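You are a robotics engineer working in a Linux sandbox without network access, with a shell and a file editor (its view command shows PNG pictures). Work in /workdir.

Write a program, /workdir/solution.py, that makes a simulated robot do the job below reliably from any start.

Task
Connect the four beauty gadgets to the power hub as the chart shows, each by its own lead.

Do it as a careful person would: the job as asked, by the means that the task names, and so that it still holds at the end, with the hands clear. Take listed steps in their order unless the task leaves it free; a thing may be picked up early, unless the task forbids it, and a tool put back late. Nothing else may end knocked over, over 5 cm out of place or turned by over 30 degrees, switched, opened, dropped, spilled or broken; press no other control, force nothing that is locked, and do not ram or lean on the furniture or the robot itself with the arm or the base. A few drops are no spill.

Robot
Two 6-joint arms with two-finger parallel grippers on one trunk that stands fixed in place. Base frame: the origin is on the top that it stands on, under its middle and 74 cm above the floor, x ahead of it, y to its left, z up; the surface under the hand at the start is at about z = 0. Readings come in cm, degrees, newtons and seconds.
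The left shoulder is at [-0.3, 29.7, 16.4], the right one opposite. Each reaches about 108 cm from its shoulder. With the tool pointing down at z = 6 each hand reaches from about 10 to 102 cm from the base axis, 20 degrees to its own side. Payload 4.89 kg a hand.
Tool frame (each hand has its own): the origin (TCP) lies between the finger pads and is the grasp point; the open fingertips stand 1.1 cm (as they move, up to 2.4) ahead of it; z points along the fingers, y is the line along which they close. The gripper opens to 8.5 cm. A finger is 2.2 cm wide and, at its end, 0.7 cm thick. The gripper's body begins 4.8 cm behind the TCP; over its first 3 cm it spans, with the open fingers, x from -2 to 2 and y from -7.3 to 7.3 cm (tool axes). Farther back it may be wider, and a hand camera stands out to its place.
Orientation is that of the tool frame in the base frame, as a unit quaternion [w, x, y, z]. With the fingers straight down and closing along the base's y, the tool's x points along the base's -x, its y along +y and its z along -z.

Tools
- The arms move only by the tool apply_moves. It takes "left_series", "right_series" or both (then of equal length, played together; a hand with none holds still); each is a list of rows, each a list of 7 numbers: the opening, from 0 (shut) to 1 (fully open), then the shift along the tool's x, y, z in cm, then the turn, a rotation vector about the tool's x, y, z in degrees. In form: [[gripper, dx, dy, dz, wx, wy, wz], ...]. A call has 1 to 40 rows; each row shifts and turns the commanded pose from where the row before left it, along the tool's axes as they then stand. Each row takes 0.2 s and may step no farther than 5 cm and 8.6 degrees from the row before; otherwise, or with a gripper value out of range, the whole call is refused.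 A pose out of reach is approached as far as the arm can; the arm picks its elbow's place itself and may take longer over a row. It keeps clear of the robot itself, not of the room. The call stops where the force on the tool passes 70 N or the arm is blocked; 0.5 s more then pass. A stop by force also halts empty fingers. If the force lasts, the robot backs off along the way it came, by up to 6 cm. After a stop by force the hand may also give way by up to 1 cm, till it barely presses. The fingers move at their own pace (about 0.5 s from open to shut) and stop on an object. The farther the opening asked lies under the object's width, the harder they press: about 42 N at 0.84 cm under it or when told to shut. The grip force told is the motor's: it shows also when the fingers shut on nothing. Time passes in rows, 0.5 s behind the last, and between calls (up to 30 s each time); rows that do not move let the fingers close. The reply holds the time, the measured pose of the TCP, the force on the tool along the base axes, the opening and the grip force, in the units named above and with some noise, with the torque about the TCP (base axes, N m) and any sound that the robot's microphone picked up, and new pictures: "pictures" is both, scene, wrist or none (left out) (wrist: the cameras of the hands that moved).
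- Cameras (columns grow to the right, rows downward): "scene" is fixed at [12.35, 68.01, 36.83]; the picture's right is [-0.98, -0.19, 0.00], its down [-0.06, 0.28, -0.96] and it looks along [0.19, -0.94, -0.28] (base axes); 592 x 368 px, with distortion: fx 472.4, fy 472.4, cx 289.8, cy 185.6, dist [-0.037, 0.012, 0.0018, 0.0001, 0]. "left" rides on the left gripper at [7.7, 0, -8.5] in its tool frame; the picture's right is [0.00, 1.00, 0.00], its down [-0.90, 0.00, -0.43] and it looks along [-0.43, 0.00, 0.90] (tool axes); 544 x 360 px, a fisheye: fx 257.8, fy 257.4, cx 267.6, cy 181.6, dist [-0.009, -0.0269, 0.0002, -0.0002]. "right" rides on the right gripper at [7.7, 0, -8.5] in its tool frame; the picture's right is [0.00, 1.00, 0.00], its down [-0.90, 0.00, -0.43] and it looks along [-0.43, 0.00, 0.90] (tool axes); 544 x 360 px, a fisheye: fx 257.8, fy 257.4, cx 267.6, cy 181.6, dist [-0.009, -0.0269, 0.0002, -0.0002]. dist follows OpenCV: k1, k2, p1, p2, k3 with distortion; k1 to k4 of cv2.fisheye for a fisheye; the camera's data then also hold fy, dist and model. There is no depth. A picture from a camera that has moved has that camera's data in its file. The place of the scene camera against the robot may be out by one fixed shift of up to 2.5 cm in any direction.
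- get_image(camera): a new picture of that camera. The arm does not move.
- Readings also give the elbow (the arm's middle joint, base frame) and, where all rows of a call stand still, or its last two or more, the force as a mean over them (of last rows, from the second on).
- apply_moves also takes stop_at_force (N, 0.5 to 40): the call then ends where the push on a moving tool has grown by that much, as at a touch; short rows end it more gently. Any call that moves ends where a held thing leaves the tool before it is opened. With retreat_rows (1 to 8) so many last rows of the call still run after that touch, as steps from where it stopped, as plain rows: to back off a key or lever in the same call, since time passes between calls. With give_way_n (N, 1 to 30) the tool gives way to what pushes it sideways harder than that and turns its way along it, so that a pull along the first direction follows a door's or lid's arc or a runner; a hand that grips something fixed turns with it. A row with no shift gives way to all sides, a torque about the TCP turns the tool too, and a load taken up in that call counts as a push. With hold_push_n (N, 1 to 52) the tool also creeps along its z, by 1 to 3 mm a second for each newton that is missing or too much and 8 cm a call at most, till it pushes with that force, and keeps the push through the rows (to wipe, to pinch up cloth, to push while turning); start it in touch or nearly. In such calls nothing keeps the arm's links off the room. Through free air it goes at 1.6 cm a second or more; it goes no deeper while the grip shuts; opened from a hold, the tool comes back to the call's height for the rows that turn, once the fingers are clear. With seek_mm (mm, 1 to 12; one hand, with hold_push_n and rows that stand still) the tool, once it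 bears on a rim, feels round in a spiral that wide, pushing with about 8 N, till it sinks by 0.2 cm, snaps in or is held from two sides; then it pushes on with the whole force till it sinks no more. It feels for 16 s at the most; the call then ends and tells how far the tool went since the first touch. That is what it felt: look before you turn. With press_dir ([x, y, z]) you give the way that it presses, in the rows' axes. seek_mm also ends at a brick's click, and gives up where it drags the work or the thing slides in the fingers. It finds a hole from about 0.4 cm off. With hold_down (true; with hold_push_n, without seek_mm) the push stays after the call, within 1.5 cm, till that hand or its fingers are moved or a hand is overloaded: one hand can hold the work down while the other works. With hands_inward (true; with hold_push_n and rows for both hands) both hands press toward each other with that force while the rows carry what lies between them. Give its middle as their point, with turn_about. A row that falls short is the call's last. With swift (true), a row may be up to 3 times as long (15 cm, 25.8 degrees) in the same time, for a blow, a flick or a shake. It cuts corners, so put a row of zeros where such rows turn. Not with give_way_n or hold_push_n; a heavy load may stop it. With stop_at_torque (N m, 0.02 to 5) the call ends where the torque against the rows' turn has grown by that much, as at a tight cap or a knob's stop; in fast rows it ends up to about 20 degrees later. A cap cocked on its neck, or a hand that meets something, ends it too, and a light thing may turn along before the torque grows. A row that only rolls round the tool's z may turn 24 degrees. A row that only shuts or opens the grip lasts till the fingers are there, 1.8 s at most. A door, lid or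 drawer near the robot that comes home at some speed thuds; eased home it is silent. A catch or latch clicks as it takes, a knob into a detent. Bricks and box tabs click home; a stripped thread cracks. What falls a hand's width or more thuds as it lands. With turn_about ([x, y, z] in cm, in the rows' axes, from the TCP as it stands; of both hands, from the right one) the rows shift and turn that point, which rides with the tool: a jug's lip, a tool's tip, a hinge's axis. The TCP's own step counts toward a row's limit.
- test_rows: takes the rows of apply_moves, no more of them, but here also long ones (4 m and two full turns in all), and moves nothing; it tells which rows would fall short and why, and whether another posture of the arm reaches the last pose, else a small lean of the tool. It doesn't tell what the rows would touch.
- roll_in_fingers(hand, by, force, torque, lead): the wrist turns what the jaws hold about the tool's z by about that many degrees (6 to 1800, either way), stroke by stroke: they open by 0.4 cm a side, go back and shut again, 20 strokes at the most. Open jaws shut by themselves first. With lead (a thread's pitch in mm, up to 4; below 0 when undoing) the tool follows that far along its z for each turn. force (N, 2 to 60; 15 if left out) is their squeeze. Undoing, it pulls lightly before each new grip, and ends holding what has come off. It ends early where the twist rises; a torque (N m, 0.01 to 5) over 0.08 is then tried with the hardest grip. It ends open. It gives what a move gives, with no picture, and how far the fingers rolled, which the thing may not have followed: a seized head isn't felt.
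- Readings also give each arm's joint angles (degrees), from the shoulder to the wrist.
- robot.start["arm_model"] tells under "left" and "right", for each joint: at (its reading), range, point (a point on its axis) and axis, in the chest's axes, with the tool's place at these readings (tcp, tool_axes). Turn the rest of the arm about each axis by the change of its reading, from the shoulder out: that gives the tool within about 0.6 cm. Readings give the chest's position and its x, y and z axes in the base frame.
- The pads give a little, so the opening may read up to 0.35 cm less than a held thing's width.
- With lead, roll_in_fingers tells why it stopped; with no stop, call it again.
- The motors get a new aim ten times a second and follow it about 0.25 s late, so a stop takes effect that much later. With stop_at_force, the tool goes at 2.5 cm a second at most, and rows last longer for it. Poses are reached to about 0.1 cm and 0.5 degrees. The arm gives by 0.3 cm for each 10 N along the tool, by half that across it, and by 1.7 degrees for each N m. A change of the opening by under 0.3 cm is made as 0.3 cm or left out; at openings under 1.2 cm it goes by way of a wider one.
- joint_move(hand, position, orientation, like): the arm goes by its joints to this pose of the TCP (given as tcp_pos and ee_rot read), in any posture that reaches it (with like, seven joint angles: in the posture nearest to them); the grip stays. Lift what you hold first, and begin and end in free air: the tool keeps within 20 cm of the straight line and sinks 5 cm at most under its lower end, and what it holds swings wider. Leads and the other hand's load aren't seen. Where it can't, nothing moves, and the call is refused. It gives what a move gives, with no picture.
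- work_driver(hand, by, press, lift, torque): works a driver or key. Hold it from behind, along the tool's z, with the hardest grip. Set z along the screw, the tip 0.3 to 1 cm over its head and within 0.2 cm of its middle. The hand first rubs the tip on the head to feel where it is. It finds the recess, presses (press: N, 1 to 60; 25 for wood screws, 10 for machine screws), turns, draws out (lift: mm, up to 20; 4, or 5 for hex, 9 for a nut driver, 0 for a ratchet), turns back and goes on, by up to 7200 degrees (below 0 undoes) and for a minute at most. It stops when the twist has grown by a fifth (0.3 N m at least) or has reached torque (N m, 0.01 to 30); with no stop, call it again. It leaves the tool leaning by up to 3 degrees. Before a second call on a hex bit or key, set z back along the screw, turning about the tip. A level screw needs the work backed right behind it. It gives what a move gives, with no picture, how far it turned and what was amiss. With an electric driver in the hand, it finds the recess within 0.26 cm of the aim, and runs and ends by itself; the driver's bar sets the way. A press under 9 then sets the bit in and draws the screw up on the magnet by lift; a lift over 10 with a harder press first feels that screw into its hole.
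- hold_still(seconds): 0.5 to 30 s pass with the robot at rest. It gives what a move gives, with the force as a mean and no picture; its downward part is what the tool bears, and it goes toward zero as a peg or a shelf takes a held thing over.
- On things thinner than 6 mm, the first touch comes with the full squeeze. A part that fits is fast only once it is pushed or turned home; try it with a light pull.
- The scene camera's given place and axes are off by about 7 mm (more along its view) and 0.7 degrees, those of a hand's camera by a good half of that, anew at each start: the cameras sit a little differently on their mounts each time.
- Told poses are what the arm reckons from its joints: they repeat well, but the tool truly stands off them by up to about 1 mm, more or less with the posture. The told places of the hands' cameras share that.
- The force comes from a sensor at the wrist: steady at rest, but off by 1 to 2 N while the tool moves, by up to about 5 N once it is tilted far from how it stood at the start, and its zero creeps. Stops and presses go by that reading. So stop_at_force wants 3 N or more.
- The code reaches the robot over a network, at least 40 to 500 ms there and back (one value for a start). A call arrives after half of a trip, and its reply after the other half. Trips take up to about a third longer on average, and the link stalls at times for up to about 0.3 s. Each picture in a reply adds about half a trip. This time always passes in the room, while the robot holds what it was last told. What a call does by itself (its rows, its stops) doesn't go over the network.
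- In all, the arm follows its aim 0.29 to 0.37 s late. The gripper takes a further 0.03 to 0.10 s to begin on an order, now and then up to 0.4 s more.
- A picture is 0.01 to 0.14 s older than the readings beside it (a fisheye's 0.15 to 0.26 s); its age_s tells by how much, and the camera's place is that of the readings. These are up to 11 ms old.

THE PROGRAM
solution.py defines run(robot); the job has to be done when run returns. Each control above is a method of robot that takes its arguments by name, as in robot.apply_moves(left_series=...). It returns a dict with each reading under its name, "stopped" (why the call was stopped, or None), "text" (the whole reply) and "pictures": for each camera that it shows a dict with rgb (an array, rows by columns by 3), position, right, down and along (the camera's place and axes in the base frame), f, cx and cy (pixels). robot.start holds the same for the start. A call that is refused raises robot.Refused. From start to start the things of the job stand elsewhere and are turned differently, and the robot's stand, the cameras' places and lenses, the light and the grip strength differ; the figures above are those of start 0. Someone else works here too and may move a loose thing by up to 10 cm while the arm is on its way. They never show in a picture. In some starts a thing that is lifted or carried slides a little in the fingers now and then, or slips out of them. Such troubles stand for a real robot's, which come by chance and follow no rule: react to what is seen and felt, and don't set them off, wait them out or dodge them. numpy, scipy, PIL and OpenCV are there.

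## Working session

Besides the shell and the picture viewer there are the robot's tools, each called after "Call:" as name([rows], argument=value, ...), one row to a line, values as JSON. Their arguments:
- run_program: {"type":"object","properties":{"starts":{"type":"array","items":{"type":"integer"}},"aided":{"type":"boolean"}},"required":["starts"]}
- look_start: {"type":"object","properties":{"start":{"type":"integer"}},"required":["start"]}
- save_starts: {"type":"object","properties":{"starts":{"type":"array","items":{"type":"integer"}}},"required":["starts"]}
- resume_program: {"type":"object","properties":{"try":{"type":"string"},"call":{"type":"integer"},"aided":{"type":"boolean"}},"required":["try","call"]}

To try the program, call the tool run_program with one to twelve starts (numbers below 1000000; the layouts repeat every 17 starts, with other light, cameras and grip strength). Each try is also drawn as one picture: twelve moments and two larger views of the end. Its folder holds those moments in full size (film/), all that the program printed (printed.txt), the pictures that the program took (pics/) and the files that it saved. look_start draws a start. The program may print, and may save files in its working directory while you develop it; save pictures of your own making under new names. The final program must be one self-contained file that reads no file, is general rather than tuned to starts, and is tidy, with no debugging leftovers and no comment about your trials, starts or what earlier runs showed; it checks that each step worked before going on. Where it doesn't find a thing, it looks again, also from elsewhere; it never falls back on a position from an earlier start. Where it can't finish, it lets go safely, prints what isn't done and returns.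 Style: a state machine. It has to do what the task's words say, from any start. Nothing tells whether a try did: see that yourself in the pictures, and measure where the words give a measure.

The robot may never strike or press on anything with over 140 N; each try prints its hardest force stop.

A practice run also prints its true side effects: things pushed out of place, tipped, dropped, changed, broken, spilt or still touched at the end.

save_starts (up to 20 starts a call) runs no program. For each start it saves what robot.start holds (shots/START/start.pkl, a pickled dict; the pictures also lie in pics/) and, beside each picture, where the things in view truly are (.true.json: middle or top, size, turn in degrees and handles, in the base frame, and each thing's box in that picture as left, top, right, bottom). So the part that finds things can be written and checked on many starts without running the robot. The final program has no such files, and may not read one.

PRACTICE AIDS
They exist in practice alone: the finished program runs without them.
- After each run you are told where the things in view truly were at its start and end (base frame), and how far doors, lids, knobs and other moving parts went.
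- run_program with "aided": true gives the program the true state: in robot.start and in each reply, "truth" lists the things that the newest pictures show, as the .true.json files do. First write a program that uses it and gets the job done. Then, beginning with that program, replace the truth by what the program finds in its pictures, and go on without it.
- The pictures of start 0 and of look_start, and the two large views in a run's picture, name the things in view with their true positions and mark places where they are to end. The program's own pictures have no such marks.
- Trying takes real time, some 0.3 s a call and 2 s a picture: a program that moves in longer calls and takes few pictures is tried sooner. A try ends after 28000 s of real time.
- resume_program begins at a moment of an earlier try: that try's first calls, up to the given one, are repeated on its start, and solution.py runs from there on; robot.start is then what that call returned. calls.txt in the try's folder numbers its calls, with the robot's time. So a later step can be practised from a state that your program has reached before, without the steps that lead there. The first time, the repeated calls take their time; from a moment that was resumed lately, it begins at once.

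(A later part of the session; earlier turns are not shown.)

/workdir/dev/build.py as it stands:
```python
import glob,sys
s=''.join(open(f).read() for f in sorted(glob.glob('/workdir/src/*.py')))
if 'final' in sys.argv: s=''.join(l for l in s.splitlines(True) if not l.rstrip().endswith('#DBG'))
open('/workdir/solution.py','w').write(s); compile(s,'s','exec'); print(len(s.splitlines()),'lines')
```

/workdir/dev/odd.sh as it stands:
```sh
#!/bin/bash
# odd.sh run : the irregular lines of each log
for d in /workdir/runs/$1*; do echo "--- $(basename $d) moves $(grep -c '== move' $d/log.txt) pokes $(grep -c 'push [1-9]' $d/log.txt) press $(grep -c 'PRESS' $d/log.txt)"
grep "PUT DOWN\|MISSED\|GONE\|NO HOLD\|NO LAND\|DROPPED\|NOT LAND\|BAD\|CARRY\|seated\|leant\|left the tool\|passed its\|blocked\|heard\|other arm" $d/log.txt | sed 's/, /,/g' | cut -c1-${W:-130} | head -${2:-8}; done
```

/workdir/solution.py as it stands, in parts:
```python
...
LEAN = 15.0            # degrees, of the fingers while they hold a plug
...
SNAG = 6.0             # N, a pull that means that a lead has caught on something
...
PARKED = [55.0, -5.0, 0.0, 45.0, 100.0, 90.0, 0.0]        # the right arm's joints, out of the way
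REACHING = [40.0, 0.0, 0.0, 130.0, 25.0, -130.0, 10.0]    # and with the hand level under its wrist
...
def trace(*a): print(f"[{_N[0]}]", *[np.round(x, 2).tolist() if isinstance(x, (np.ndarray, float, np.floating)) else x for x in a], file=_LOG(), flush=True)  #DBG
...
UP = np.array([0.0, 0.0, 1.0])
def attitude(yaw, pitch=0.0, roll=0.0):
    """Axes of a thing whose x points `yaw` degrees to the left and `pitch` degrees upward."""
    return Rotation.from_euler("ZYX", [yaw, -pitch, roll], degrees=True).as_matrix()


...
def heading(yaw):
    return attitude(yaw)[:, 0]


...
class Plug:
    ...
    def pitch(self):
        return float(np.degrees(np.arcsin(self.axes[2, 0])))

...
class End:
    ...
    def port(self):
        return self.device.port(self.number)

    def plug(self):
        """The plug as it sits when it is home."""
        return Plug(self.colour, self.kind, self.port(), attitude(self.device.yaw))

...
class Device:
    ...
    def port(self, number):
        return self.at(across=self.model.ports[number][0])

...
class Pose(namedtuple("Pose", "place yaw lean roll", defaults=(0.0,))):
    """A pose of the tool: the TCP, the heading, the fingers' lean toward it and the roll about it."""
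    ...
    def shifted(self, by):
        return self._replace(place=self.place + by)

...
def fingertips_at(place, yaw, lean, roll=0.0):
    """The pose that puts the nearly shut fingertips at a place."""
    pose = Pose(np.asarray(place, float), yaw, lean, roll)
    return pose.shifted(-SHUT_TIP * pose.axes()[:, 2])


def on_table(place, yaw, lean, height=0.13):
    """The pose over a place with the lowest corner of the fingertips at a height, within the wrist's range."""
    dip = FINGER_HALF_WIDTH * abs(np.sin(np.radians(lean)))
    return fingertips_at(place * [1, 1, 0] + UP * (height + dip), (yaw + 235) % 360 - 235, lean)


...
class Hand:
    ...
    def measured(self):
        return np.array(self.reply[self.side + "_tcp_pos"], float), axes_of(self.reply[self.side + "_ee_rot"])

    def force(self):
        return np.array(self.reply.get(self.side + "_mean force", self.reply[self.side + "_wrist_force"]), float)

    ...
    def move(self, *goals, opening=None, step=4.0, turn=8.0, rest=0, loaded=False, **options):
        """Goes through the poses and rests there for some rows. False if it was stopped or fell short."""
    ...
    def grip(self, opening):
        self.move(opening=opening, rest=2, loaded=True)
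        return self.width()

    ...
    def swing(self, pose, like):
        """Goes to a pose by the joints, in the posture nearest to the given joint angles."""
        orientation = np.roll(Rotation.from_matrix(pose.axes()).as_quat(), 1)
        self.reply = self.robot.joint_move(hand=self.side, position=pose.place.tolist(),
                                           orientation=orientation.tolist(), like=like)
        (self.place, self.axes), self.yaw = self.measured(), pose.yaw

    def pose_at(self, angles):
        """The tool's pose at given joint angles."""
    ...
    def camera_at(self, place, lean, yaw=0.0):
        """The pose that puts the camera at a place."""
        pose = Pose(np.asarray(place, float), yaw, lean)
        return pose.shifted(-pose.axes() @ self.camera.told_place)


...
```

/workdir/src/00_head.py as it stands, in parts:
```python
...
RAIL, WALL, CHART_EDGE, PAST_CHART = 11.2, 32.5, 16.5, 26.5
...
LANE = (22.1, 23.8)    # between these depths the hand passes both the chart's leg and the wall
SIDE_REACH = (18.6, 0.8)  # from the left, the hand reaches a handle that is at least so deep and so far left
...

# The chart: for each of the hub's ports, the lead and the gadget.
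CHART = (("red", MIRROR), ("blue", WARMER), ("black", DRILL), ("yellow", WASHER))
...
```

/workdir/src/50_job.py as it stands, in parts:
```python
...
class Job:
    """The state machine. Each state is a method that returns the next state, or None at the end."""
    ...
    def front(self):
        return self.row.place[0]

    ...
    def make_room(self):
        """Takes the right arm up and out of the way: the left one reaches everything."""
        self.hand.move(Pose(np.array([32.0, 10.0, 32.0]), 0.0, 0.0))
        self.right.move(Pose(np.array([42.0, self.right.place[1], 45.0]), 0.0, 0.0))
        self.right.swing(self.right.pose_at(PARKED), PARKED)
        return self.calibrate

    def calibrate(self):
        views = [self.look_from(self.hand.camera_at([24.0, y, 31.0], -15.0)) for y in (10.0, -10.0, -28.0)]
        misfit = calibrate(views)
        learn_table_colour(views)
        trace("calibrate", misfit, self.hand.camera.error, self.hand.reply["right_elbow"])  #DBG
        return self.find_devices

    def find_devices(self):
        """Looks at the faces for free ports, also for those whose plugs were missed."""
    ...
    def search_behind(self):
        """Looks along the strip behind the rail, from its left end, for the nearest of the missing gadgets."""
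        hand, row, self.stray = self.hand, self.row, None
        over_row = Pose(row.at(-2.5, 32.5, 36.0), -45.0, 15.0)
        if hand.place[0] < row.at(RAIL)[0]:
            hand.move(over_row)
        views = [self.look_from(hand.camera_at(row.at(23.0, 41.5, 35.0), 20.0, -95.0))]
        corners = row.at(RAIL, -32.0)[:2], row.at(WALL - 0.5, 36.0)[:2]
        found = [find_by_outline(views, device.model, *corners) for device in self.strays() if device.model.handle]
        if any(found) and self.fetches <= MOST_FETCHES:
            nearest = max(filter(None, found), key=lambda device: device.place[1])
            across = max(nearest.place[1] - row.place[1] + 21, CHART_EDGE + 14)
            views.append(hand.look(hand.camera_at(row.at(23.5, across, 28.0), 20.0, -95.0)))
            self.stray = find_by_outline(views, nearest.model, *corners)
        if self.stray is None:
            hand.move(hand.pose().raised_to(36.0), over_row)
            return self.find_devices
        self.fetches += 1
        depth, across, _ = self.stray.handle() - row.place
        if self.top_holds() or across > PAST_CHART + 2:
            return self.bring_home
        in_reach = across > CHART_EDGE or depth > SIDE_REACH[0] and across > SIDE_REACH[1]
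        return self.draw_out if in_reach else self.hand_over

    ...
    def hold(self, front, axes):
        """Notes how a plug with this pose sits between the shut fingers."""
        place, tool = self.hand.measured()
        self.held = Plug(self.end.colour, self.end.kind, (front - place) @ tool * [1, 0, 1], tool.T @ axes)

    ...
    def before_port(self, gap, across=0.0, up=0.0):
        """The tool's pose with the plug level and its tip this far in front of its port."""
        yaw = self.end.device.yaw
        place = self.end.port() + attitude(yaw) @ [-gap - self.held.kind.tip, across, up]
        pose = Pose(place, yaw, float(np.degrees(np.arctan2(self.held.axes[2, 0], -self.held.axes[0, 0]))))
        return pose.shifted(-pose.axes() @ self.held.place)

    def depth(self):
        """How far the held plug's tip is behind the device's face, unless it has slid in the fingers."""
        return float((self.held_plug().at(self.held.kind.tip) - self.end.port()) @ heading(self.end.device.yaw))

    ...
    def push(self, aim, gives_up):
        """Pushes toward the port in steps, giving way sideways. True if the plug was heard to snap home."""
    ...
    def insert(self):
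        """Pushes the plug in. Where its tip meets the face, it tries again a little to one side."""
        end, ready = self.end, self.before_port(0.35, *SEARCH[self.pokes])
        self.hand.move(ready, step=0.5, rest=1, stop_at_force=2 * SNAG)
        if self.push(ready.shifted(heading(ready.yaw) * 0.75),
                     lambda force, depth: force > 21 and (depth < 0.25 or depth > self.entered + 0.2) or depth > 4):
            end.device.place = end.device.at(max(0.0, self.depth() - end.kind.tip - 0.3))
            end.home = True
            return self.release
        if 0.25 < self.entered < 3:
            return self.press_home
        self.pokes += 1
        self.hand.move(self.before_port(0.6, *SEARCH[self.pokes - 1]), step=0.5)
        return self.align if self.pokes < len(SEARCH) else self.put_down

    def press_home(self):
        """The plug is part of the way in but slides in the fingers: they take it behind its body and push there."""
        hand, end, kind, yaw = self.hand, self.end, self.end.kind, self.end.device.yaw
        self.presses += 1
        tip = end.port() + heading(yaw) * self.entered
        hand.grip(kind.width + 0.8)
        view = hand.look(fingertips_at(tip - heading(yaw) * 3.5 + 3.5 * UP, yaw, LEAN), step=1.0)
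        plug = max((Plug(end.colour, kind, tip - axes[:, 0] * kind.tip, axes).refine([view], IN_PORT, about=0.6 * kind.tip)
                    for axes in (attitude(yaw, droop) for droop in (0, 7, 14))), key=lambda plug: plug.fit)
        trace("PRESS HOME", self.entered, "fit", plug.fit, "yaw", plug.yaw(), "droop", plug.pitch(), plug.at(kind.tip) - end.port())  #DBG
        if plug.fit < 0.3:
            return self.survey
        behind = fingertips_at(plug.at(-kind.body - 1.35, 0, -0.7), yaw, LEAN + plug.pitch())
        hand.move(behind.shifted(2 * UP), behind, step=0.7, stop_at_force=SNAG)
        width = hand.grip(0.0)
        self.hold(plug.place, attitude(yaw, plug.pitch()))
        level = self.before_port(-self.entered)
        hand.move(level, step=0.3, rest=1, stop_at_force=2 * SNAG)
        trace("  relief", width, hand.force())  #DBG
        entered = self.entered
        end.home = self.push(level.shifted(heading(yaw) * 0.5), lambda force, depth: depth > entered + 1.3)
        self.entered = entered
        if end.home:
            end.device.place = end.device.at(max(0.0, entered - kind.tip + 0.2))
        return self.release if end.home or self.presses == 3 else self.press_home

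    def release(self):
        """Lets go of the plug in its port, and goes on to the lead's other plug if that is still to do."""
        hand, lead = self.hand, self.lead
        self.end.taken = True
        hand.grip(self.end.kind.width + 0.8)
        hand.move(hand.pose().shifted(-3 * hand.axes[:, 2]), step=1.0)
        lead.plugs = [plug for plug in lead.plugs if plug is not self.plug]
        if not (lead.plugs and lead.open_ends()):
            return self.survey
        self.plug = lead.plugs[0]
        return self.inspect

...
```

Call:
run_program(starts=[35,43,44,47,48,49,50,25])

```text
start 35: the program ran to its end; ended at 583 s after 260 calls; force stops 0; side effects: none; picture: runs/021_start35/film.png
truly, at the start (base frame, cm): red lead middle [24.6, -6.0, 0.2]; red plug middle [33.0, -13.1, 0.6], turned -112.0 degrees; red plug middle [35.6, -6.9, 0.6], turned -112.0 degrees; blue lead middle [22.7, 7.1, 0.2]; blue plug middle [33.0, 10.8, 0.5], turned -88.0 degrees; blue plug middle [33.1, 4.0, 0.5], turned -88.0 degrees; black lead middle [24.8, -35.8, 0.2]; black plug middle [31.9, -44.3, 0.6], turned -122.0 degrees; black plug middle [35.6, -38.5, 0.6], turned -122.0 degrees; yellow lead middle [26.5, -23.0, 0.2]; yellow plug middle [37.5, -24.3, 0.5], turned -115.0 degrees; yellow plug middle [34.5, -30.4, 0.5], turned -115.0 degrees; brush washer middle [47.5, -43.0, 7.1], turned -90.0 degrees; nail drill middle [47.5, -4.8, 9.4], turned -90.0 degrees; lit mirror middle [47.5, 5.8, 10.5], turned -90.0 degrees; wax warmer middle [47.5, -32.4, 6.3], turned -90.0 degrees
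truly, at the end (base frame, cm): red lead middle [31.7, -3.8, 1.4]; red plug middle [41.3, -13.1, 3.0], turned -91.0 degrees; red plug middle [41.3, 5.8, 3.0], turned -89.0 degrees; blue lead middle [31.4, -24.8, 2.0]; blue plug middle [41.2, -16.7, 3.0], turned -89.0 degrees; blue plug middle [41.1, -32.4, 2.9], turned -90.0 degrees; black lead middle [31.4, -12.7, 1.4]; black plug middle [41.3, -20.3, 3.0], turned -90.0 degrees; black plug middle [41.2, -4.8, 2.9], turned -90.0 degrees; yellow lead middle [31.8, -33.4, 1.5]; yellow plug middle [41.2, -23.9, 3.0], turned -90.0 degrees; yellow plug middle [41.1, -43.0, 3.0], turned -91.0 degrees; power hub middle [47.6, -18.5, 3.1], turned -90.0 degrees; nail drill middle [47.6, -4.8, 9.4], turned -90.0 degrees; wax warmer middle [47.6, -32.4, 6.3], turned -90.0 degrees; lit mirror middle [47.6, 5.8, 10.5], turned -90.0 degrees

start 43: the program ran to its end; ended at 788 s after 317 calls; force stops 0; side effects: none; picture: runs/021_start43/film.png
truly, at the start (base frame, cm): red lead middle [26.6, -9.6, 0.2]; red plug middle [36.8, -14.2, 0.6], turned -97.0 degrees; red plug middle [37.3, -7.4, 0.6], turned -99.0 degrees; blue lead middle [22.0, 11.3, 0.2]; blue plug middle [30.1, 18.8, 0.5], turned -65.0 degrees; blue plug middle [32.8, 12.6, 0.5], turned -65.0 degrees; black lead middle [26.3, -26.9, 0.2]; black plug middle [35.1, -33.5, 0.6], turned -109.0 degrees; black plug middle [37.4, -27.1, 0.6], turned -109.0 degrees; yellow lead middle [20.6, -9.8, 0.3]; yellow plug middle [31.7, -9.7, 0.5], turned -106.0 degrees; yellow plug middle [29.5, -16.1, 0.5], turned -105.0 degrees; brush washer middle [47.5, -33.0, 7.1], turned -90.0 degrees; nail drill middle [47.5, 5.2, 9.4], turned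 -90.0 degrees; lit mirror middle [47.5, 15.8, 10.5], turned -90.0 degrees; wax warmer middle [47.5, -22.4, 6.3], turned -90.0 degrees
truly, at the end (base frame, cm): red lead middle [31.7, 6.3, 1.3]; red plug middle [41.3, -3.0, 3.0], turned -91.0 degrees; red plug middle [41.3, 15.8, 3.0], turned -89.0 degrees; blue lead middle [31.8, -14.5, 2.2]; blue plug middle [41.2, -6.7, 3.0], turned -89.0 degrees; blue plug middle [41.1, -22.4, 3.0], turned -91.0 degrees; black lead middle [31.4, -2.6, 1.3]; black plug middle [41.3, -10.2, 2.9], turned -91.0 degrees; black plug middle [41.3, 5.2, 3.0], turned -90.0 degrees; yellow lead middle [31.8, -23.4, 1.5]; yellow plug middle [41.2, -13.9, 3.0], turned -90.0 degrees; yellow plug middle [41.1, -33.0, 3.0], turned -91.0 degrees; lit mirror middle [47.6, 15.8, 10.5], turned -90.0 degrees; nail drill middle [47.6, 5.2, 9.4], turned -90.0 degrees; purple pyjama top middle [52.8, 34.7, 4.4], its own corners (two of the hem, then the upper outer ends) [[62.2, 35.5, 0.4], [51.8, 32.9, 0.2], [60.9, 47.6, 1.2], [59.7, 28.8, 0.1]], the middle of its top edge [41.8, 37.9, 0.4], 12% lying open; power hub middle [47.6, -8.5, 3.1], turned -90.0 degrees
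Not done: the red lead in the lit mirror

start 44: the program ran to its end; ended at 628 s after 280 calls; force stops 0; side effects: none; picture: runs/021_start44/film.png
truly, at the start (base frame, cm): red lead middle [26.3, -6.7, 0.2]; red plug middle [37.0, -9.3, 0.6], turned -86.0 degrees; red plug middle [36.6, -2.5, 0.6], turned -86.0 degrees; blue lead middle [24.9, 22.9, 0.2]; blue plug middle [35.6, 20.2, 0.5], turned -122.0 degrees; blue plug middle [31.9, 14.5, 0.5], turned -122.0 degrees; black lead middle [23.2, -23.5, 0.2]; black plug middle [31.2, -31.4, 0.6], turned -121.0 degrees; black plug middle [33.8, -25.3, 0.6], turned -117.0 degrees; yellow lead middle [25.2, -13.3, 0.4]; yellow plug middle [36.5, -13.1, 0.5], turned -96.0 degrees; yellow plug middle [34.3, -18.4, 0.5], turned -103.0 degrees; lit mirror middle [47.5, 15.8, 10.5], turned -90.0 degrees; nail drill middle [47.5, 5.2, 9.4], turned -90.0 degrees; brush washer middle [47.5, -33.0, 7.1], turned -90.0 degrees; power hub middle [47.5, -8.5, 3.1], turned -90.0 degrees
truly, at the end (base frame, cm): red lead middle [31.7, 6.3, 1.4]; red plug middle [41.3, -3.1, 3.0], turned -90.0 degrees; red plug middle [41.2, 15.8, 3.0], turned -89.0 degrees; blue lead middle [31.5, -14.6, 1.8]; blue plug middle [41.2, -6.7, 2.9], turned -90.0 degrees; blue plug middle [41.1, -22.4, 3.1], turned -89.0 degrees; black lead middle [31.4, -2.7, 1.5]; black plug middle [41.3, -10.3, 3.0], turned -90.0 degrees; black plug middle [41.3, 5.2, 3.0], turned -90.0 degrees; yellow lead middle [31.8, -23.4, 1.5]; yellow plug middle [41.2, -13.9, 3.0], turned -90.0 degrees; yellow plug middle [41.1, -33.0, 3.0], turned -90.0 degrees; lit mirror middle [47.5, 15.8, 10.5], turned -90.0 degrees; nail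 drill middle [47.6, 5.2, 9.4], turned -90.0 degrees; purple pyjama top middle [52.8, 34.8, 4.4], its own corners (two of the hem, then the upper outer ends) [[62.2, 35.6, 0.4], [51.8, 32.9, 0.2], [60.9, 47.6, 1.2], [59.7, 28.8, 0.1]], the middle of its top edge [41.8, 37.9, 0.4], 12% lying open; power hub middle [47.6, -8.5, 3.1], turned -90.0 degrees

start 47: the program ran to its end; ended at 661 s after 268 calls; force stops 0; side effects: none; picture: runs/021_start47/film.png
truly, at the start (base frame, cm): red lead middle [25.6, -4.3, 0.2]; red plug middle [36.3, -7.0, 0.6], turned -86.0 degrees; red plug middle [35.8, -0.2, 0.6], turned -86.0 degrees; blue lead middle [15.3, 15.2, 0.2]; blue plug middle [25.9, 12.3, 0.5], turned -123.0 degrees; blue plug middle [22.1, 6.7, 0.5], turned -123.0 degrees; black lead middle [23.6, -36.1, 0.2]; black plug middle [34.6, -35.1, 0.6], turned -67.0 degrees; black plug middle [31.9, -28.8, 0.6], turned -67.0 degrees; yellow lead middle [24.5, -22.3, 0.2]; yellow plug middle [31.9, -14.2, 0.5], turned -61.0 degrees; yellow plug middle [35.2, -20.1, 0.5], turned -61.0 degrees; lit mirror middle [47.5, 15.8, 10.5], turned -90.0 degrees; nail drill middle [47.5, 5.2, 9.4], turned -90.0 degrees; brush washer middle [47.5, -33.0, 7.1], turned -90.0 degrees; power hub middle [47.5, -8.5, 3.1], turned -90.0 degrees
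truly, at the end (base frame, cm): red lead middle [31.7, 6.3, 1.4]; red plug middle [41.2, -3.0, 3.0], turned -91.0 degrees; red plug middle [41.2, 15.8, 2.9], turned -89.0 degrees; blue lead middle [31.4, -14.5, 1.6]; blue plug middle [41.2, -6.6, 3.0], turned -90.0 degrees; blue plug middle [41.1, -22.4, 3.0], turned -90.0 degrees; black lead middle [31.3, -2.5, 1.7]; black plug middle [41.3, -10.2, 3.0], turned -91.0 degrees; black plug middle [41.3, 5.2, 3.0], turned -90.0 degrees; yellow lead middle [31.8, -23.4, 1.5]; yellow plug middle [41.2, -13.9, 2.9], turned -89.0 degrees; yellow plug middle [41.1, -33.0, 3.0], turned -90.0 degrees; lit mirror middle [47.6, 15.8, 10.5], turned -90.0 degrees; nail drill middle [47.6, 5.2, 9.4], turned -90.0 degrees; purple pyjama top middle [52.8, 34.7, 4.4], its own corners (two of the hem, then the upper outer ends) [[62.2, 35.5, 0.4], [51.8, 32.9, 0.2], [60.9, 47.6, 1.2], [59.7, 28.8, 0.1]], the middle of its top edge [41.8, 37.9, 0.4], 12% lying open; power hub middle [47.6, -8.4, 3.1], turned -90.0 degrees

start 48: the program ran to its end; ended at 493 s after 228 calls; force stops 0; side effects: none; picture: runs/021_start48/film.png
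truly, at the start (base frame, cm): red lead middle [24.6, 3.9, 0.2]; red plug middle [34.6, -0.8, 0.6], turned -97.0 degrees; red plug middle [35.4, 6.0, 0.6], turned -97.0 degrees; blue lead middle [19.8, 12.9, 0.2]; blue plug middle [29.6, 18.0, 0.5], turned -80.0 degrees; blue plug middle [30.6, 11.3, 0.5], turned -80.0 degrees; black lead middle [14.1, -24.1, 0.3]; black plug middle [24.7, -27.3, 0.6], turned -89.0 degrees; black plug middle [24.5, -20.5, 0.6], turned -89.0 degrees; yellow lead middle [26.5, -18.9, 0.2]; yellow plug middle [37.1, -15.8, 0.5], turned -92.0 degrees; yellow plug middle [36.8, -22.6, 0.5], turned -92.0 degrees; nail drill middle [47.5, 5.2, 9.4], turned -90.0 degrees; lit mirror middle [47.5, 15.8, 10.5], turned -90.0 degrees; brush washer middle [47.5, -33.0, 7.1], turned -90.0 degrees; power hub middle [47.5, -8.5, 3.1], turned -90.0 degrees
truly, at the end (base frame, cm): red lead middle [31.7, 6.4, 1.4]; red plug middle [41.3, -3.1, 3.0], turned -91.0 degrees; red plug middle [41.2, 15.8, 2.9], turned -90.0 degrees; blue lead middle [31.3, -14.5, 1.4]; blue plug middle [41.2, -6.8, 3.0], turned -88.0 degrees; blue plug middle [41.1, -22.4, 2.9], turned -91.0 degrees; black lead middle [31.3, -2.6, 1.7]; black plug middle [41.3, -10.3, 3.0], turned -91.0 degrees; black plug middle [41.3, 5.2, 3.0], turned -90.0 degrees; yellow lead middle [31.8, -23.4, 1.5]; yellow plug middle [41.2, -13.9, 3.0], turned -90.0 degrees; yellow plug middle [41.1, -33.0, 3.0], turned -90.0 degrees; power hub middle [47.6, -8.5, 3.1], turned -90.0 degrees; nail drill middle [47.6, 5.2, 9.4], turned -90.0 degrees; wax warmer middle [47.6, -22.4, 6.3], turned -90.0 degrees; lit mirror middle [47.6, 15.8, 10.5], turned -90.0 degrees

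start 49: the program ran to its end; ended at 643 s after 273 calls; force stops 0; side effects: none; picture: runs/021_start49/film.png
truly, at the start (base frame, cm): red lead middle [23.9, 7.1, 0.2]; red plug middle [32.5, 0.1, 0.6], turned -111.0 degrees; red plug middle [34.9, 6.5, 0.6], turned -111.0 degrees; blue lead middle [26.7, 18.6, 0.2]; blue plug middle [37.7, 19.5, 0.5], turned -103.0 degrees; blue plug middle [36.0, 12.9, 0.5], turned -103.0 degrees; black lead middle [27.3, -28.0, 0.2]; black plug middle [37.9, -31.1, 0.6], turned -88.0 degrees; black plug middle [37.7, -24.3, 0.6], turned -88.0 degrees; yellow lead middle [24.6, -17.5, 0.2]; yellow plug middle [31.3, -8.8, 0.5], turned -55.0 degrees; yellow plug middle [35.1, -14.4, 0.5], turned -55.0 degrees; brush washer middle [47.5, -33.0, 7.1], turned -90.0 degrees; wax warmer middle [47.5, -22.4, 6.3], turned -90.0 degrees; lit mirror middle [47.5, 15.8, 10.5], turned -90.0 degrees; nail drill middle [47.5, 5.2, 9.4], turned -90.0 degrees
truly, at the end (base frame, cm): red lead middle [31.7, 6.3, 1.3]; red plug middle [41.3, -3.1, 3.0], turned -91.0 degrees; red plug middle [41.2, 15.8, 2.9], turned -89.0 degrees; blue lead middle [31.6, -14.0, 1.9]; blue plug middle [41.2, -6.7, 3.0], turned -90.0 degrees; blue plug middle [41.1, -22.3, 3.0], turned -90.0 degrees; black lead middle [31.4, -2.5, 1.3]; black plug middle [41.3, -10.3, 3.0], turned -90.0 degrees; yellow lead middle [31.8, -23.4, 1.5]; yellow plug middle [41.2, -13.9, 3.0], turned -89.0 degrees; yellow plug middle [41.1, -33.0, 3.0], turned -90.0 degrees; lit mirror middle [47.6, 15.8, 10.5], turned -90.0 degrees; nail drill middle [47.6, 5.2, 9.4], turned -90.0 degrees; purple pyjama top middle [52.8, 34.8, 4.4], its own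 corners (two of the hem, then the upper outer ends) [[62.2, 35.6, 0.4], [51.8, 32.9, 0.2], [60.9, 47.6, 1.2], [59.7, 28.8, 0.1]], the middle of its top edge [41.8, 37.9, 0.4], 12% lying open; power hub middle [47.6, -8.5, 3.1], turned -90.0 degrees

start 50: the program ran to its end; ended at 634 s after 279 calls; force stops 0; side effects: none; picture: runs/021_start50/film.png
truly, at the start (base frame, cm): red lead middle [23.6, 3.7, 0.2]; red plug middle [33.6, -1.1, 0.6], turned -98.0 degrees; red plug middle [34.5, 5.6, 0.6], turned -98.0 degrees; blue lead middle [22.5, 12.7, 0.2]; blue plug middle [31.1, 19.7, 0.5], turned -69.0 degrees; blue plug middle [33.4, 13.3, 0.5], turned -69.0 degrees; black lead middle [22.3, -25.0, 0.2]; black plug middle [32.6, -28.9, 0.6], turned -93.0 degrees; black plug middle [32.9, -22.1, 0.6], turned -93.0 degrees; yellow lead middle [26.1, -16.8, 0.2]; yellow plug middle [35.5, -11.1, 0.5], turned -77.0 degrees; yellow plug middle [37.0, -17.7, 0.5], turned -77.0 degrees; nail drill middle [47.5, 5.2, 9.4], turned -90.0 degrees; lit mirror middle [47.5, 15.8, 10.5], turned -90.0 degrees; power hub middle [47.5, -8.5, 3.1], turned -90.0 degrees; brush washer middle [47.5, -33.0, 7.1], turned -90.0 degrees
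truly, at the end (base frame, cm): red lead middle [31.7, 6.3, 1.3]; red plug middle [41.3, -3.1, 3.0], turned -91.0 degrees; red plug middle [41.2, 15.8, 2.9], turned -89.0 degrees; blue lead middle [31.6, -14.4, 1.9]; blue plug middle [41.2, -6.7, 3.1], turned -89.0 degrees; blue plug middle [41.1, -22.4, 3.0], turned -90.0 degrees; black lead middle [31.4, -2.5, 1.4]; black plug middle [41.3, -10.3, 3.0], turned -90.0 degrees; black plug middle [41.3, 5.2, 3.0], turned -90.0 degrees; yellow lead middle [31.8, -23.6, 1.5]; yellow plug middle [41.2, -13.9, 3.0], turned -90.0 degrees; yellow plug middle [41.1, -33.0, 3.0], turned -90.0 degrees; power hub middle [47.6, -8.5, 3.1], turned -90.0 degrees; nail drill middle [47.6, 5.2, 9.4], turned -90.0 degrees; wax warmer middle [47.6, -22.4, 6.3], turned -90.0 degrees; lit mirror middle [47.6, 15.8, 10.5], turned -90.0 degrees

start 25: the program ran to its end; ended at 608 s after 278 calls; force stops 0; side effects: none; picture: runs/021_start25/film.png
truly, at the start (base frame, cm): red lead middle [24.0, 4.9, 0.2]; red plug middle [34.0, 0.1, 0.6], turned -97.0 degrees; red plug middle [34.9, 6.9, 0.6], turned -97.0 degrees; blue lead middle [13.9, 2.0, 0.3]; blue plug middle [24.5, 5.2, 0.5], turned -92.0 degrees; blue plug middle [24.2, -1.6, 0.5], turned -91.0 degrees; black lead middle [20.8, -25.9, 0.2]; black plug middle [30.5, -31.3, 0.6], turned -101.0 degrees; black plug middle [31.8, -24.6, 0.6], turned -101.0 degrees; yellow lead middle [26.2, -15.2, 0.2]; yellow plug middle [34.8, -8.3, 0.5], turned -69.0 degrees; yellow plug middle [37.1, -14.7, 0.5], turned -69.0 degrees; brush washer middle [47.5, -33.0, 7.1], turned -90.0 degrees; lit mirror middle [47.5, 15.8, 10.5], turned -90.0 degrees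; nail drill middle [47.5, 5.2, 9.4], turned -90.0 degrees; wax warmer middle [47.5, -22.4, 6.3], turned -90.0 degrees
truly, at the end (base frame, cm): red lead middle [31.7, 6.4, 1.4]; red plug middle [41.3, -3.1, 3.0], turned -91.0 degrees; red plug middle [41.2, 15.8, 3.0], turned -90.0 degrees; blue lead middle [31.5, -14.2, 1.9]; blue plug middle [41.2, -6.7, 3.0], turned -90.0 degrees; blue plug middle [41.1, -22.4, 3.0], turned -90.0 degrees; black lead middle [31.4, -2.6, 1.3]; black plug middle [41.3, -10.3, 3.0], turned -91.0 degrees; black plug middle [41.3, 5.2, 2.9], turned -90.0 degrees; yellow lead middle [31.8, -23.4, 1.5]; yellow plug middle [41.2, -13.9, 3.0], turned -90.0 degrees; yellow plug middle [41.1, -33.0, 3.0], turned -90.0 degrees; lit mirror middle [47.6, 15.8, 10.5], turned -90.0 degrees; nail drill middle [47.6, 5.2, 9.4], turned -90.0 degrees; purple pyjama top middle [52.8, 34.7, 4.4], its own corners (two of the hem, then the upper outer ends) [[62.2, 35.5, 0.4], [51.8, 32.9, 0.2], [60.9, 47.6, 1.2], [59.7, 28.8, 0.1]], the middle of its top edge [41.8, 37.9, 0.4], 12% lying open; power hub middle [47.6, -8.5, 3.1], turned -90.0 degrees
```

```bash
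cd /workdir; dev/odd.sh 021; echo; n=$(grep -n "grasp.*lit mirror" runs/021_start43/log.txt | head -1 | cut -d: -f1); sed -n "$n,$((n+16))p" runs/021_start43/log.txt | cut -c1-190
```

```text
--- 021_start25 moves 4 pokes 0 press 0
--- 021_start35 moves 3 pokes 0 press 0
[61] PUT DOWN [29.73,-22.0,2.92] on edge False
--- 021_start43 moves 5 pokes 0 press 1
[23] call 4 (left hand): the held thing left the tool; the commanded pose is now ["left joints allow a turn about the tool's z of:
[31]    seated the red lead in the lit mirror 0.98 [-0.68,0.02,-0.0] 0.0
[32]    seated the red lead in the lit mirror 0.91 [-0.6,0.02,-0.0] 0.2
[37]    seated the red lead in the lit mirror 0.96 [-0.66,0.0,-0.0] 0.18
[38]    seated the red lead in the lit mirror 0.92 [-0.61,0.0,-0.0] 0.01
[41] MISSED the red lead in the lit mirror taken True
[45]    seated the red lead in the lit mirror 0.97 [-0.73,0.01,0.0] 0.32
[46]    seated the red lead in the lit mirror 0.87 [-0.61,-0.0,-0.0] 0.48
--- 021_start44 moves 4 pokes 0 press 0
[55]    seated the red lead in the lit mirror 0.92 [-0.3,0.19,0.0] 0.95
--- 021_start47 moves 2 pokes 0 press 4
[30] call 4 (left hand): the held thing left the tool; the commanded pose is now ["left joints allow a turn about the tool's z of:
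--- 021_start48 moves 2 pokes 0 press 1
--- 021_start49 moves 4 pokes 0 press 2
--- 021_start50 moves 3 pokes 0 press 3

[22] grasp True width 1.16 raised -0.02 the red lead in the lit mirror
[23] align w 1.16 mid -0.09 tip -0.09 pitch 0.25 fit 0.84 port [42.42, 15.81] [0.1, -0.01] 0.98
[23] call 4 (left hand): the held thing left the tool; the commanded pose is now ["left joints allow a turn about the tool's z of: [190.0, -150.0]"] [40.9, 15.8, 5.5]
[23]   push 0 0.20/8 0.50/8 0.63/14 0.80/19 1.52/12 1.52/22 [-0.03, 0.41] [-0.0, 11.0]
[24] PRESS HOME 1.52 fit 0.88 yaw -0.21 droop 16.83 [0.88, 0.01, -0.14]
[24] call 5 (left hand): force changed by as much as was asked; the commanded po ["left joints allow a turn about the tool's z of: [200.0, -150.0]"] [37.5, 15.8, 3.2]
[24]   relief 0.68 [0.4, 1.0, 2.7]
[24]   push 0 1.34/19! 1.33/26! [0.04, -0.49] [-1.0, -0.0]
[24] == red plug at [30.0, 1.0] try 2
[26] plug barrel [31.04, -0.13, 0.59] ypr [-42.0, 1.0, 2.0] fit 0.94 way 0.0
[26] grasp True width 1.12 raised 0.02 the red lead in port 1 of the power hub
[27] align w 1.12 mid 0.02 tip 0.0 pitch -0.62 fit 0.88 port [42.46, -3.07] [0.18, -0.01] 0.98
[27]   push 0 0.19/6 0.47/9 0.72/11 1.00/12! 1.10/15! [0.05, 0.01] [-1.0, 2.0]
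[31]    seated the red lead in the lit mirror 0.98 [-0.68, 0.02, -0.0] 0.0
[32]    seated the red lead in the lit mirror 0.91 [-0.6, 0.02, -0.0] 0.2
[32] seen yel[40]A(36,-6,-5)C(30,-16,-14) bla[40]l(37,-27,-19)l(35,-34,-20) blu[40]A(27,25,-6)C(25,19,17)
[33] == move black for yellow handle [20.0, -25.0] moves 1
```

```bash
cd /workdir && python3 - <<'E'
p='src/50_job.py'; s=open(p).read()
s=s.replace('''            end.device.place = end.device.at(max(0.0, self.depth() - end.kind.tip - 0.3))
            end.home = True
''','''            self.note_home(self.depth() - end.kind.tip - 0.3)
''')
a=s.index("        behind = fingertips_at(plug.at(-kind.body - 1.35"); b=s.index("    def release(self):")
s=s[:a]+'''        entered = float((plug.at(kind.tip) - end.port()) @ heading(yaw))
        behind = fingertips_at(plug.at(-kind.body - 1.35, 0, -0.7), yaw, LEAN + plug.pitch())
        hand.move(behind.shifted(2 * UP), behind, step=0.7, stop_at_force=SNAG)
        width = hand.grip(0.0)
        self.hold(plug.place, attitude(yaw, plug.pitch()))
        level = self.before_port(-entered)
        hand.move(level, step=0.3, rest=1, stop_at_force=2 * SNAG)
        trace("  relief", width, hand.force())  #DBG
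        if self.push(level.shifted(heading(yaw) * 0.5), lambda force, depth: depth > entered + 1.3):
            self.note_home(entered - kind.tip + 0.2)
        self.entered = entered
        return self.release if end.home or self.presses == 3 else self.press_home

    def note_home(self, slid):
        """Notes that the plug is home, and that the push may have slid its device back, as far as the rail."""
        device, self.end.home = self.end.device, True
        device.place = device.at(max(0.0, min(slid, self.front() + 0.15 - device.place[0])))

'''+s[b:]
open(p,'w').write(s)
E
python3 dev/build.py && cat >> solution.py <<'E'


def run(robot):
    job = Job(robot)
    job.make_room(); job.calibrate(); job.find_devices()
    row, right, hand = job.row, job.right, job.hand
    print("row", row.place)
    for lean in (-84.0, -87.0):
        def at(depth, across, raised=0.0):
            return on_table(row.at(depth, across) + [0.8, 0, 0], np.clip(across + 1.5, -8, 8) - 180, lean, 11.1 + raised)
        if lean == -84.0:
            right.swing(at(4, 2.5, 12.8), REACHING)
        right.move(at(4, 2.5, 0.8), at(18, 2.5, 0.4), opening=2.0, step=1.5, stop_at_force=5)
        print("right in", right.measured()[0], right.reply["stopped"])
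        right.move(at(24, 2.5, 0.4), step=0.2, stop_at_force=4)
        print("right", lean, "depth", (right.measured()[0] - at(0, 2.5, 0.4).place).round(2), right.force(), str(right.reply["stopped"])[:60])
        right.move(at(18, 2.5, 0.4), at(4, 2.5, 0.8), step=1.5)
    right.move(at(1, -0.5, 12.8))
    right.swing(right.pose_at(PARKED), PARKED)
    hand.move(Pose(row.at(-2.5, 32.5, 36.0), -45.0, 15.0), hand.camera_at(row.at(23.0, 41.5, 35.0), 20.0, -95.0))
    def at(depth, across, raised=0.0, yaw=-98.0):
        return on_table(row.at(depth, across) + 0.8 * heading(yaw), yaw, 52.0, 11.1 + raised)
    hand.move(at(23.8, 26.5, 8.0), opening=4.5)
    hand.move(at(23.5, 11.5, 1.0), step=1.5, stop_at_force=6)
    for across, opening, yaw in ((2.5, 4.5, -98), (2.5, 2.0, -98), (2.5, 2.0, -102), (0.5, 3.5, -98), (-1.0, 3.5, -98)):
        hand.move(at(23.0, across, 0, yaw), opening=opening, step=1.0, rest=2, stop_at_force=6)
        print("left in", hand.measured()[0], hand.reply["stopped"])
        hand.move(at(18.5, across, 0, yaw), step=0.15, stop_at_force=4)
        print("left", across, opening, yaw, "depth", (hand.measured()[0] - at(0, across, 0, yaw).place).round(2), hand.force(), str(hand.reply["stopped"])[:60])
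        hand.move(at(23.0, across, 0, yaw), step=1.0)
    hand.move(at(23.8, 11.5, 1.0), at(23.8, 26.5, 8.0), step=1.5)
E
```

```text
1648 lines
```

Call:
run_program(starts=[0])

```text
start 0: the program ran to its end; ended at 138 s after 37 calls; force stops 0; side effects: none; picture: runs/022_start0/film.png
truly, at the start (base frame, cm): red lead middle [20.2, -3.4, 0.2]; red plug middle [31.1, -5.7, 0.6], turned -84.0 degrees; red plug middle [30.3, 1.1, 0.6], turned -84.0 degrees; blue lead middle [21.2, 10.3, 0.2]; blue plug middle [30.6, 16.0, 0.5], turned -77.0 degrees; blue plug middle [32.0, 9.4, 0.5], turned -77.0 degrees; black lead middle [21.9, -31.9, 0.2]; black plug middle [32.9, -31.5, 0.6], turned -70.0 degrees; black plug middle [30.6, -25.1, 0.6], turned -70.0 degrees; yellow lead middle [22.6, -18.0, 0.2]; yellow plug middle [32.8, -13.7, 0.5], turned -85.0 degrees; yellow plug middle [33.2, -20.5, 0.5], turned -85.0 degrees; brush washer middle [47.5, -33.0, 7.1], turned -90.0 degrees; nail drill middle [47.5, 5.2, 9.4], turned -90.0 degrees; lit mirror middle [47.5, 15.8, 10.5], turned -90.0 degrees; wax warmer middle [47.5, -22.4, 6.3], turned -90.0 degrees
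truly, at the end (base frame, cm): red lead middle [20.2, -3.4, 0.2]; red plug middle [31.1, -5.7, 0.6], turned -84.0 degrees; red plug middle [30.3, 1.1, 0.6], turned -84.0 degrees; blue lead middle [21.2, 10.3, 0.2]; blue plug middle [30.6, 16.0, 0.5], turned -77.0 degrees; blue plug middle [32.0, 9.4, 0.5], turned -77.0 degrees; black lead middle [21.9, -31.9, 0.2]; black plug middle [32.9, -31.5, 0.6], turned -70.0 degrees; black plug middle [30.6, -25.1, 0.6], turned -70.0 degrees; yellow lead middle [22.6, -18.0, 0.2]; yellow plug middle [32.8, -13.7, 0.5], turned -85.0 degrees; yellow plug middle [33.2, -20.5, 0.5], turned -85.0 degrees; lit mirror middle [47.5, 15.8, 10.5], turned -90.0 degrees; purple pyjama top middle [52.8, 34.8, 4.4], its own corners (two of the hem, then the upper outer ends) [[62.2, 35.6, 0.4], [51.8, 32.9, 0.2], [60.9, 47.6, 1.2], [59.7, 28.8, 0.1]], the middle of its top edge [41.8, 37.9, 0.4], 12% lying open; nail drill middle [47.5, 5.2, 9.4], turned -90.0 degrees; power hub middle [47.5, -8.5, 3.1], turned -90.0 degrees
row [42.24495518 -8.55318127  2.96      ]
right in [58.66 -6.21 12.83] None
right -84.0 depth [ 2.344e+01  1.200e-01 -2.000e-02] [-5.3 -2.6 -2.2] stopped in row 31 (right hand): the force on the tool change
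right in [58.72 -6.28 12.69] None
right -87.0 depth [ 2.383e+01  3.000e-02 -2.000e-02] [-5.9 -3.  -2.9] stopped in row 30 (right hand): the force on the tool change
left in [65.38 -5.   13.46] None
left 2.5 4.5 -98 depth [20.74 -0.05 -0.07] [ 0.8 -0.4  1.1] stopped in row 17 (left hand): the force on the tool changed
left in [65.41 -4.98 13.44] None
left 2.5 2.0 -98 depth [20.37 -0.03 -0.09] [0.6 0.1 0.4] stopped in row 22 (left hand): the force on the tool changed
left in [65.52 -5.   13.46] None
left 2.5 2.0 -102 depth [20.02 -0.    0.03] [1.3 0.5 0.3] stopped in row 24 (left hand): the force on the tool changed
left in [65.33 -6.97 13.48] None
left 0.5 3.5 -98 depth [19.85 -0.02 -0.05] [0.4 0.6 1.2] stopped in row 23 (left hand): the force on the tool changed
left in [65.41 -8.43 13.45] None
left -1.0 3.5 -98 depth [19.84 -0.03 -0.06] [-0.1  0.7  1. ] stopped in row 25 (left hand): the force on the tool changed
```

```bash
cd /workdir && python3 - <<'E'
p='src/00_head.py'; s=open(p).read()
a=s.index("LANE = "); b=s.index("# The chart: for each")
s=s[:a]+'''LANE = (22.1, 23.8)       # between these depths the left hand passes both the chart's leg and the wall
HAND_OVER = (22.1, 2.0)   # a place under the chart that both hands reach

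'''+s[b:]
open(p,'w').write(s)
p='src/50_job.py'; s=open(p).read()
s=s.replace("in_reach = across > CHART_EDGE or depth > SIDE_REACH[0] and across > SIDE_REACH[1]","in_reach = across > HAND_OVER[1] + 1.2 or across > HAND_OVER[1] - 2 and depth > LANE[0] - 1.2")
open(p,'w').write(s)
E
python3 dev/build.py
```

```text
1647 lines
```

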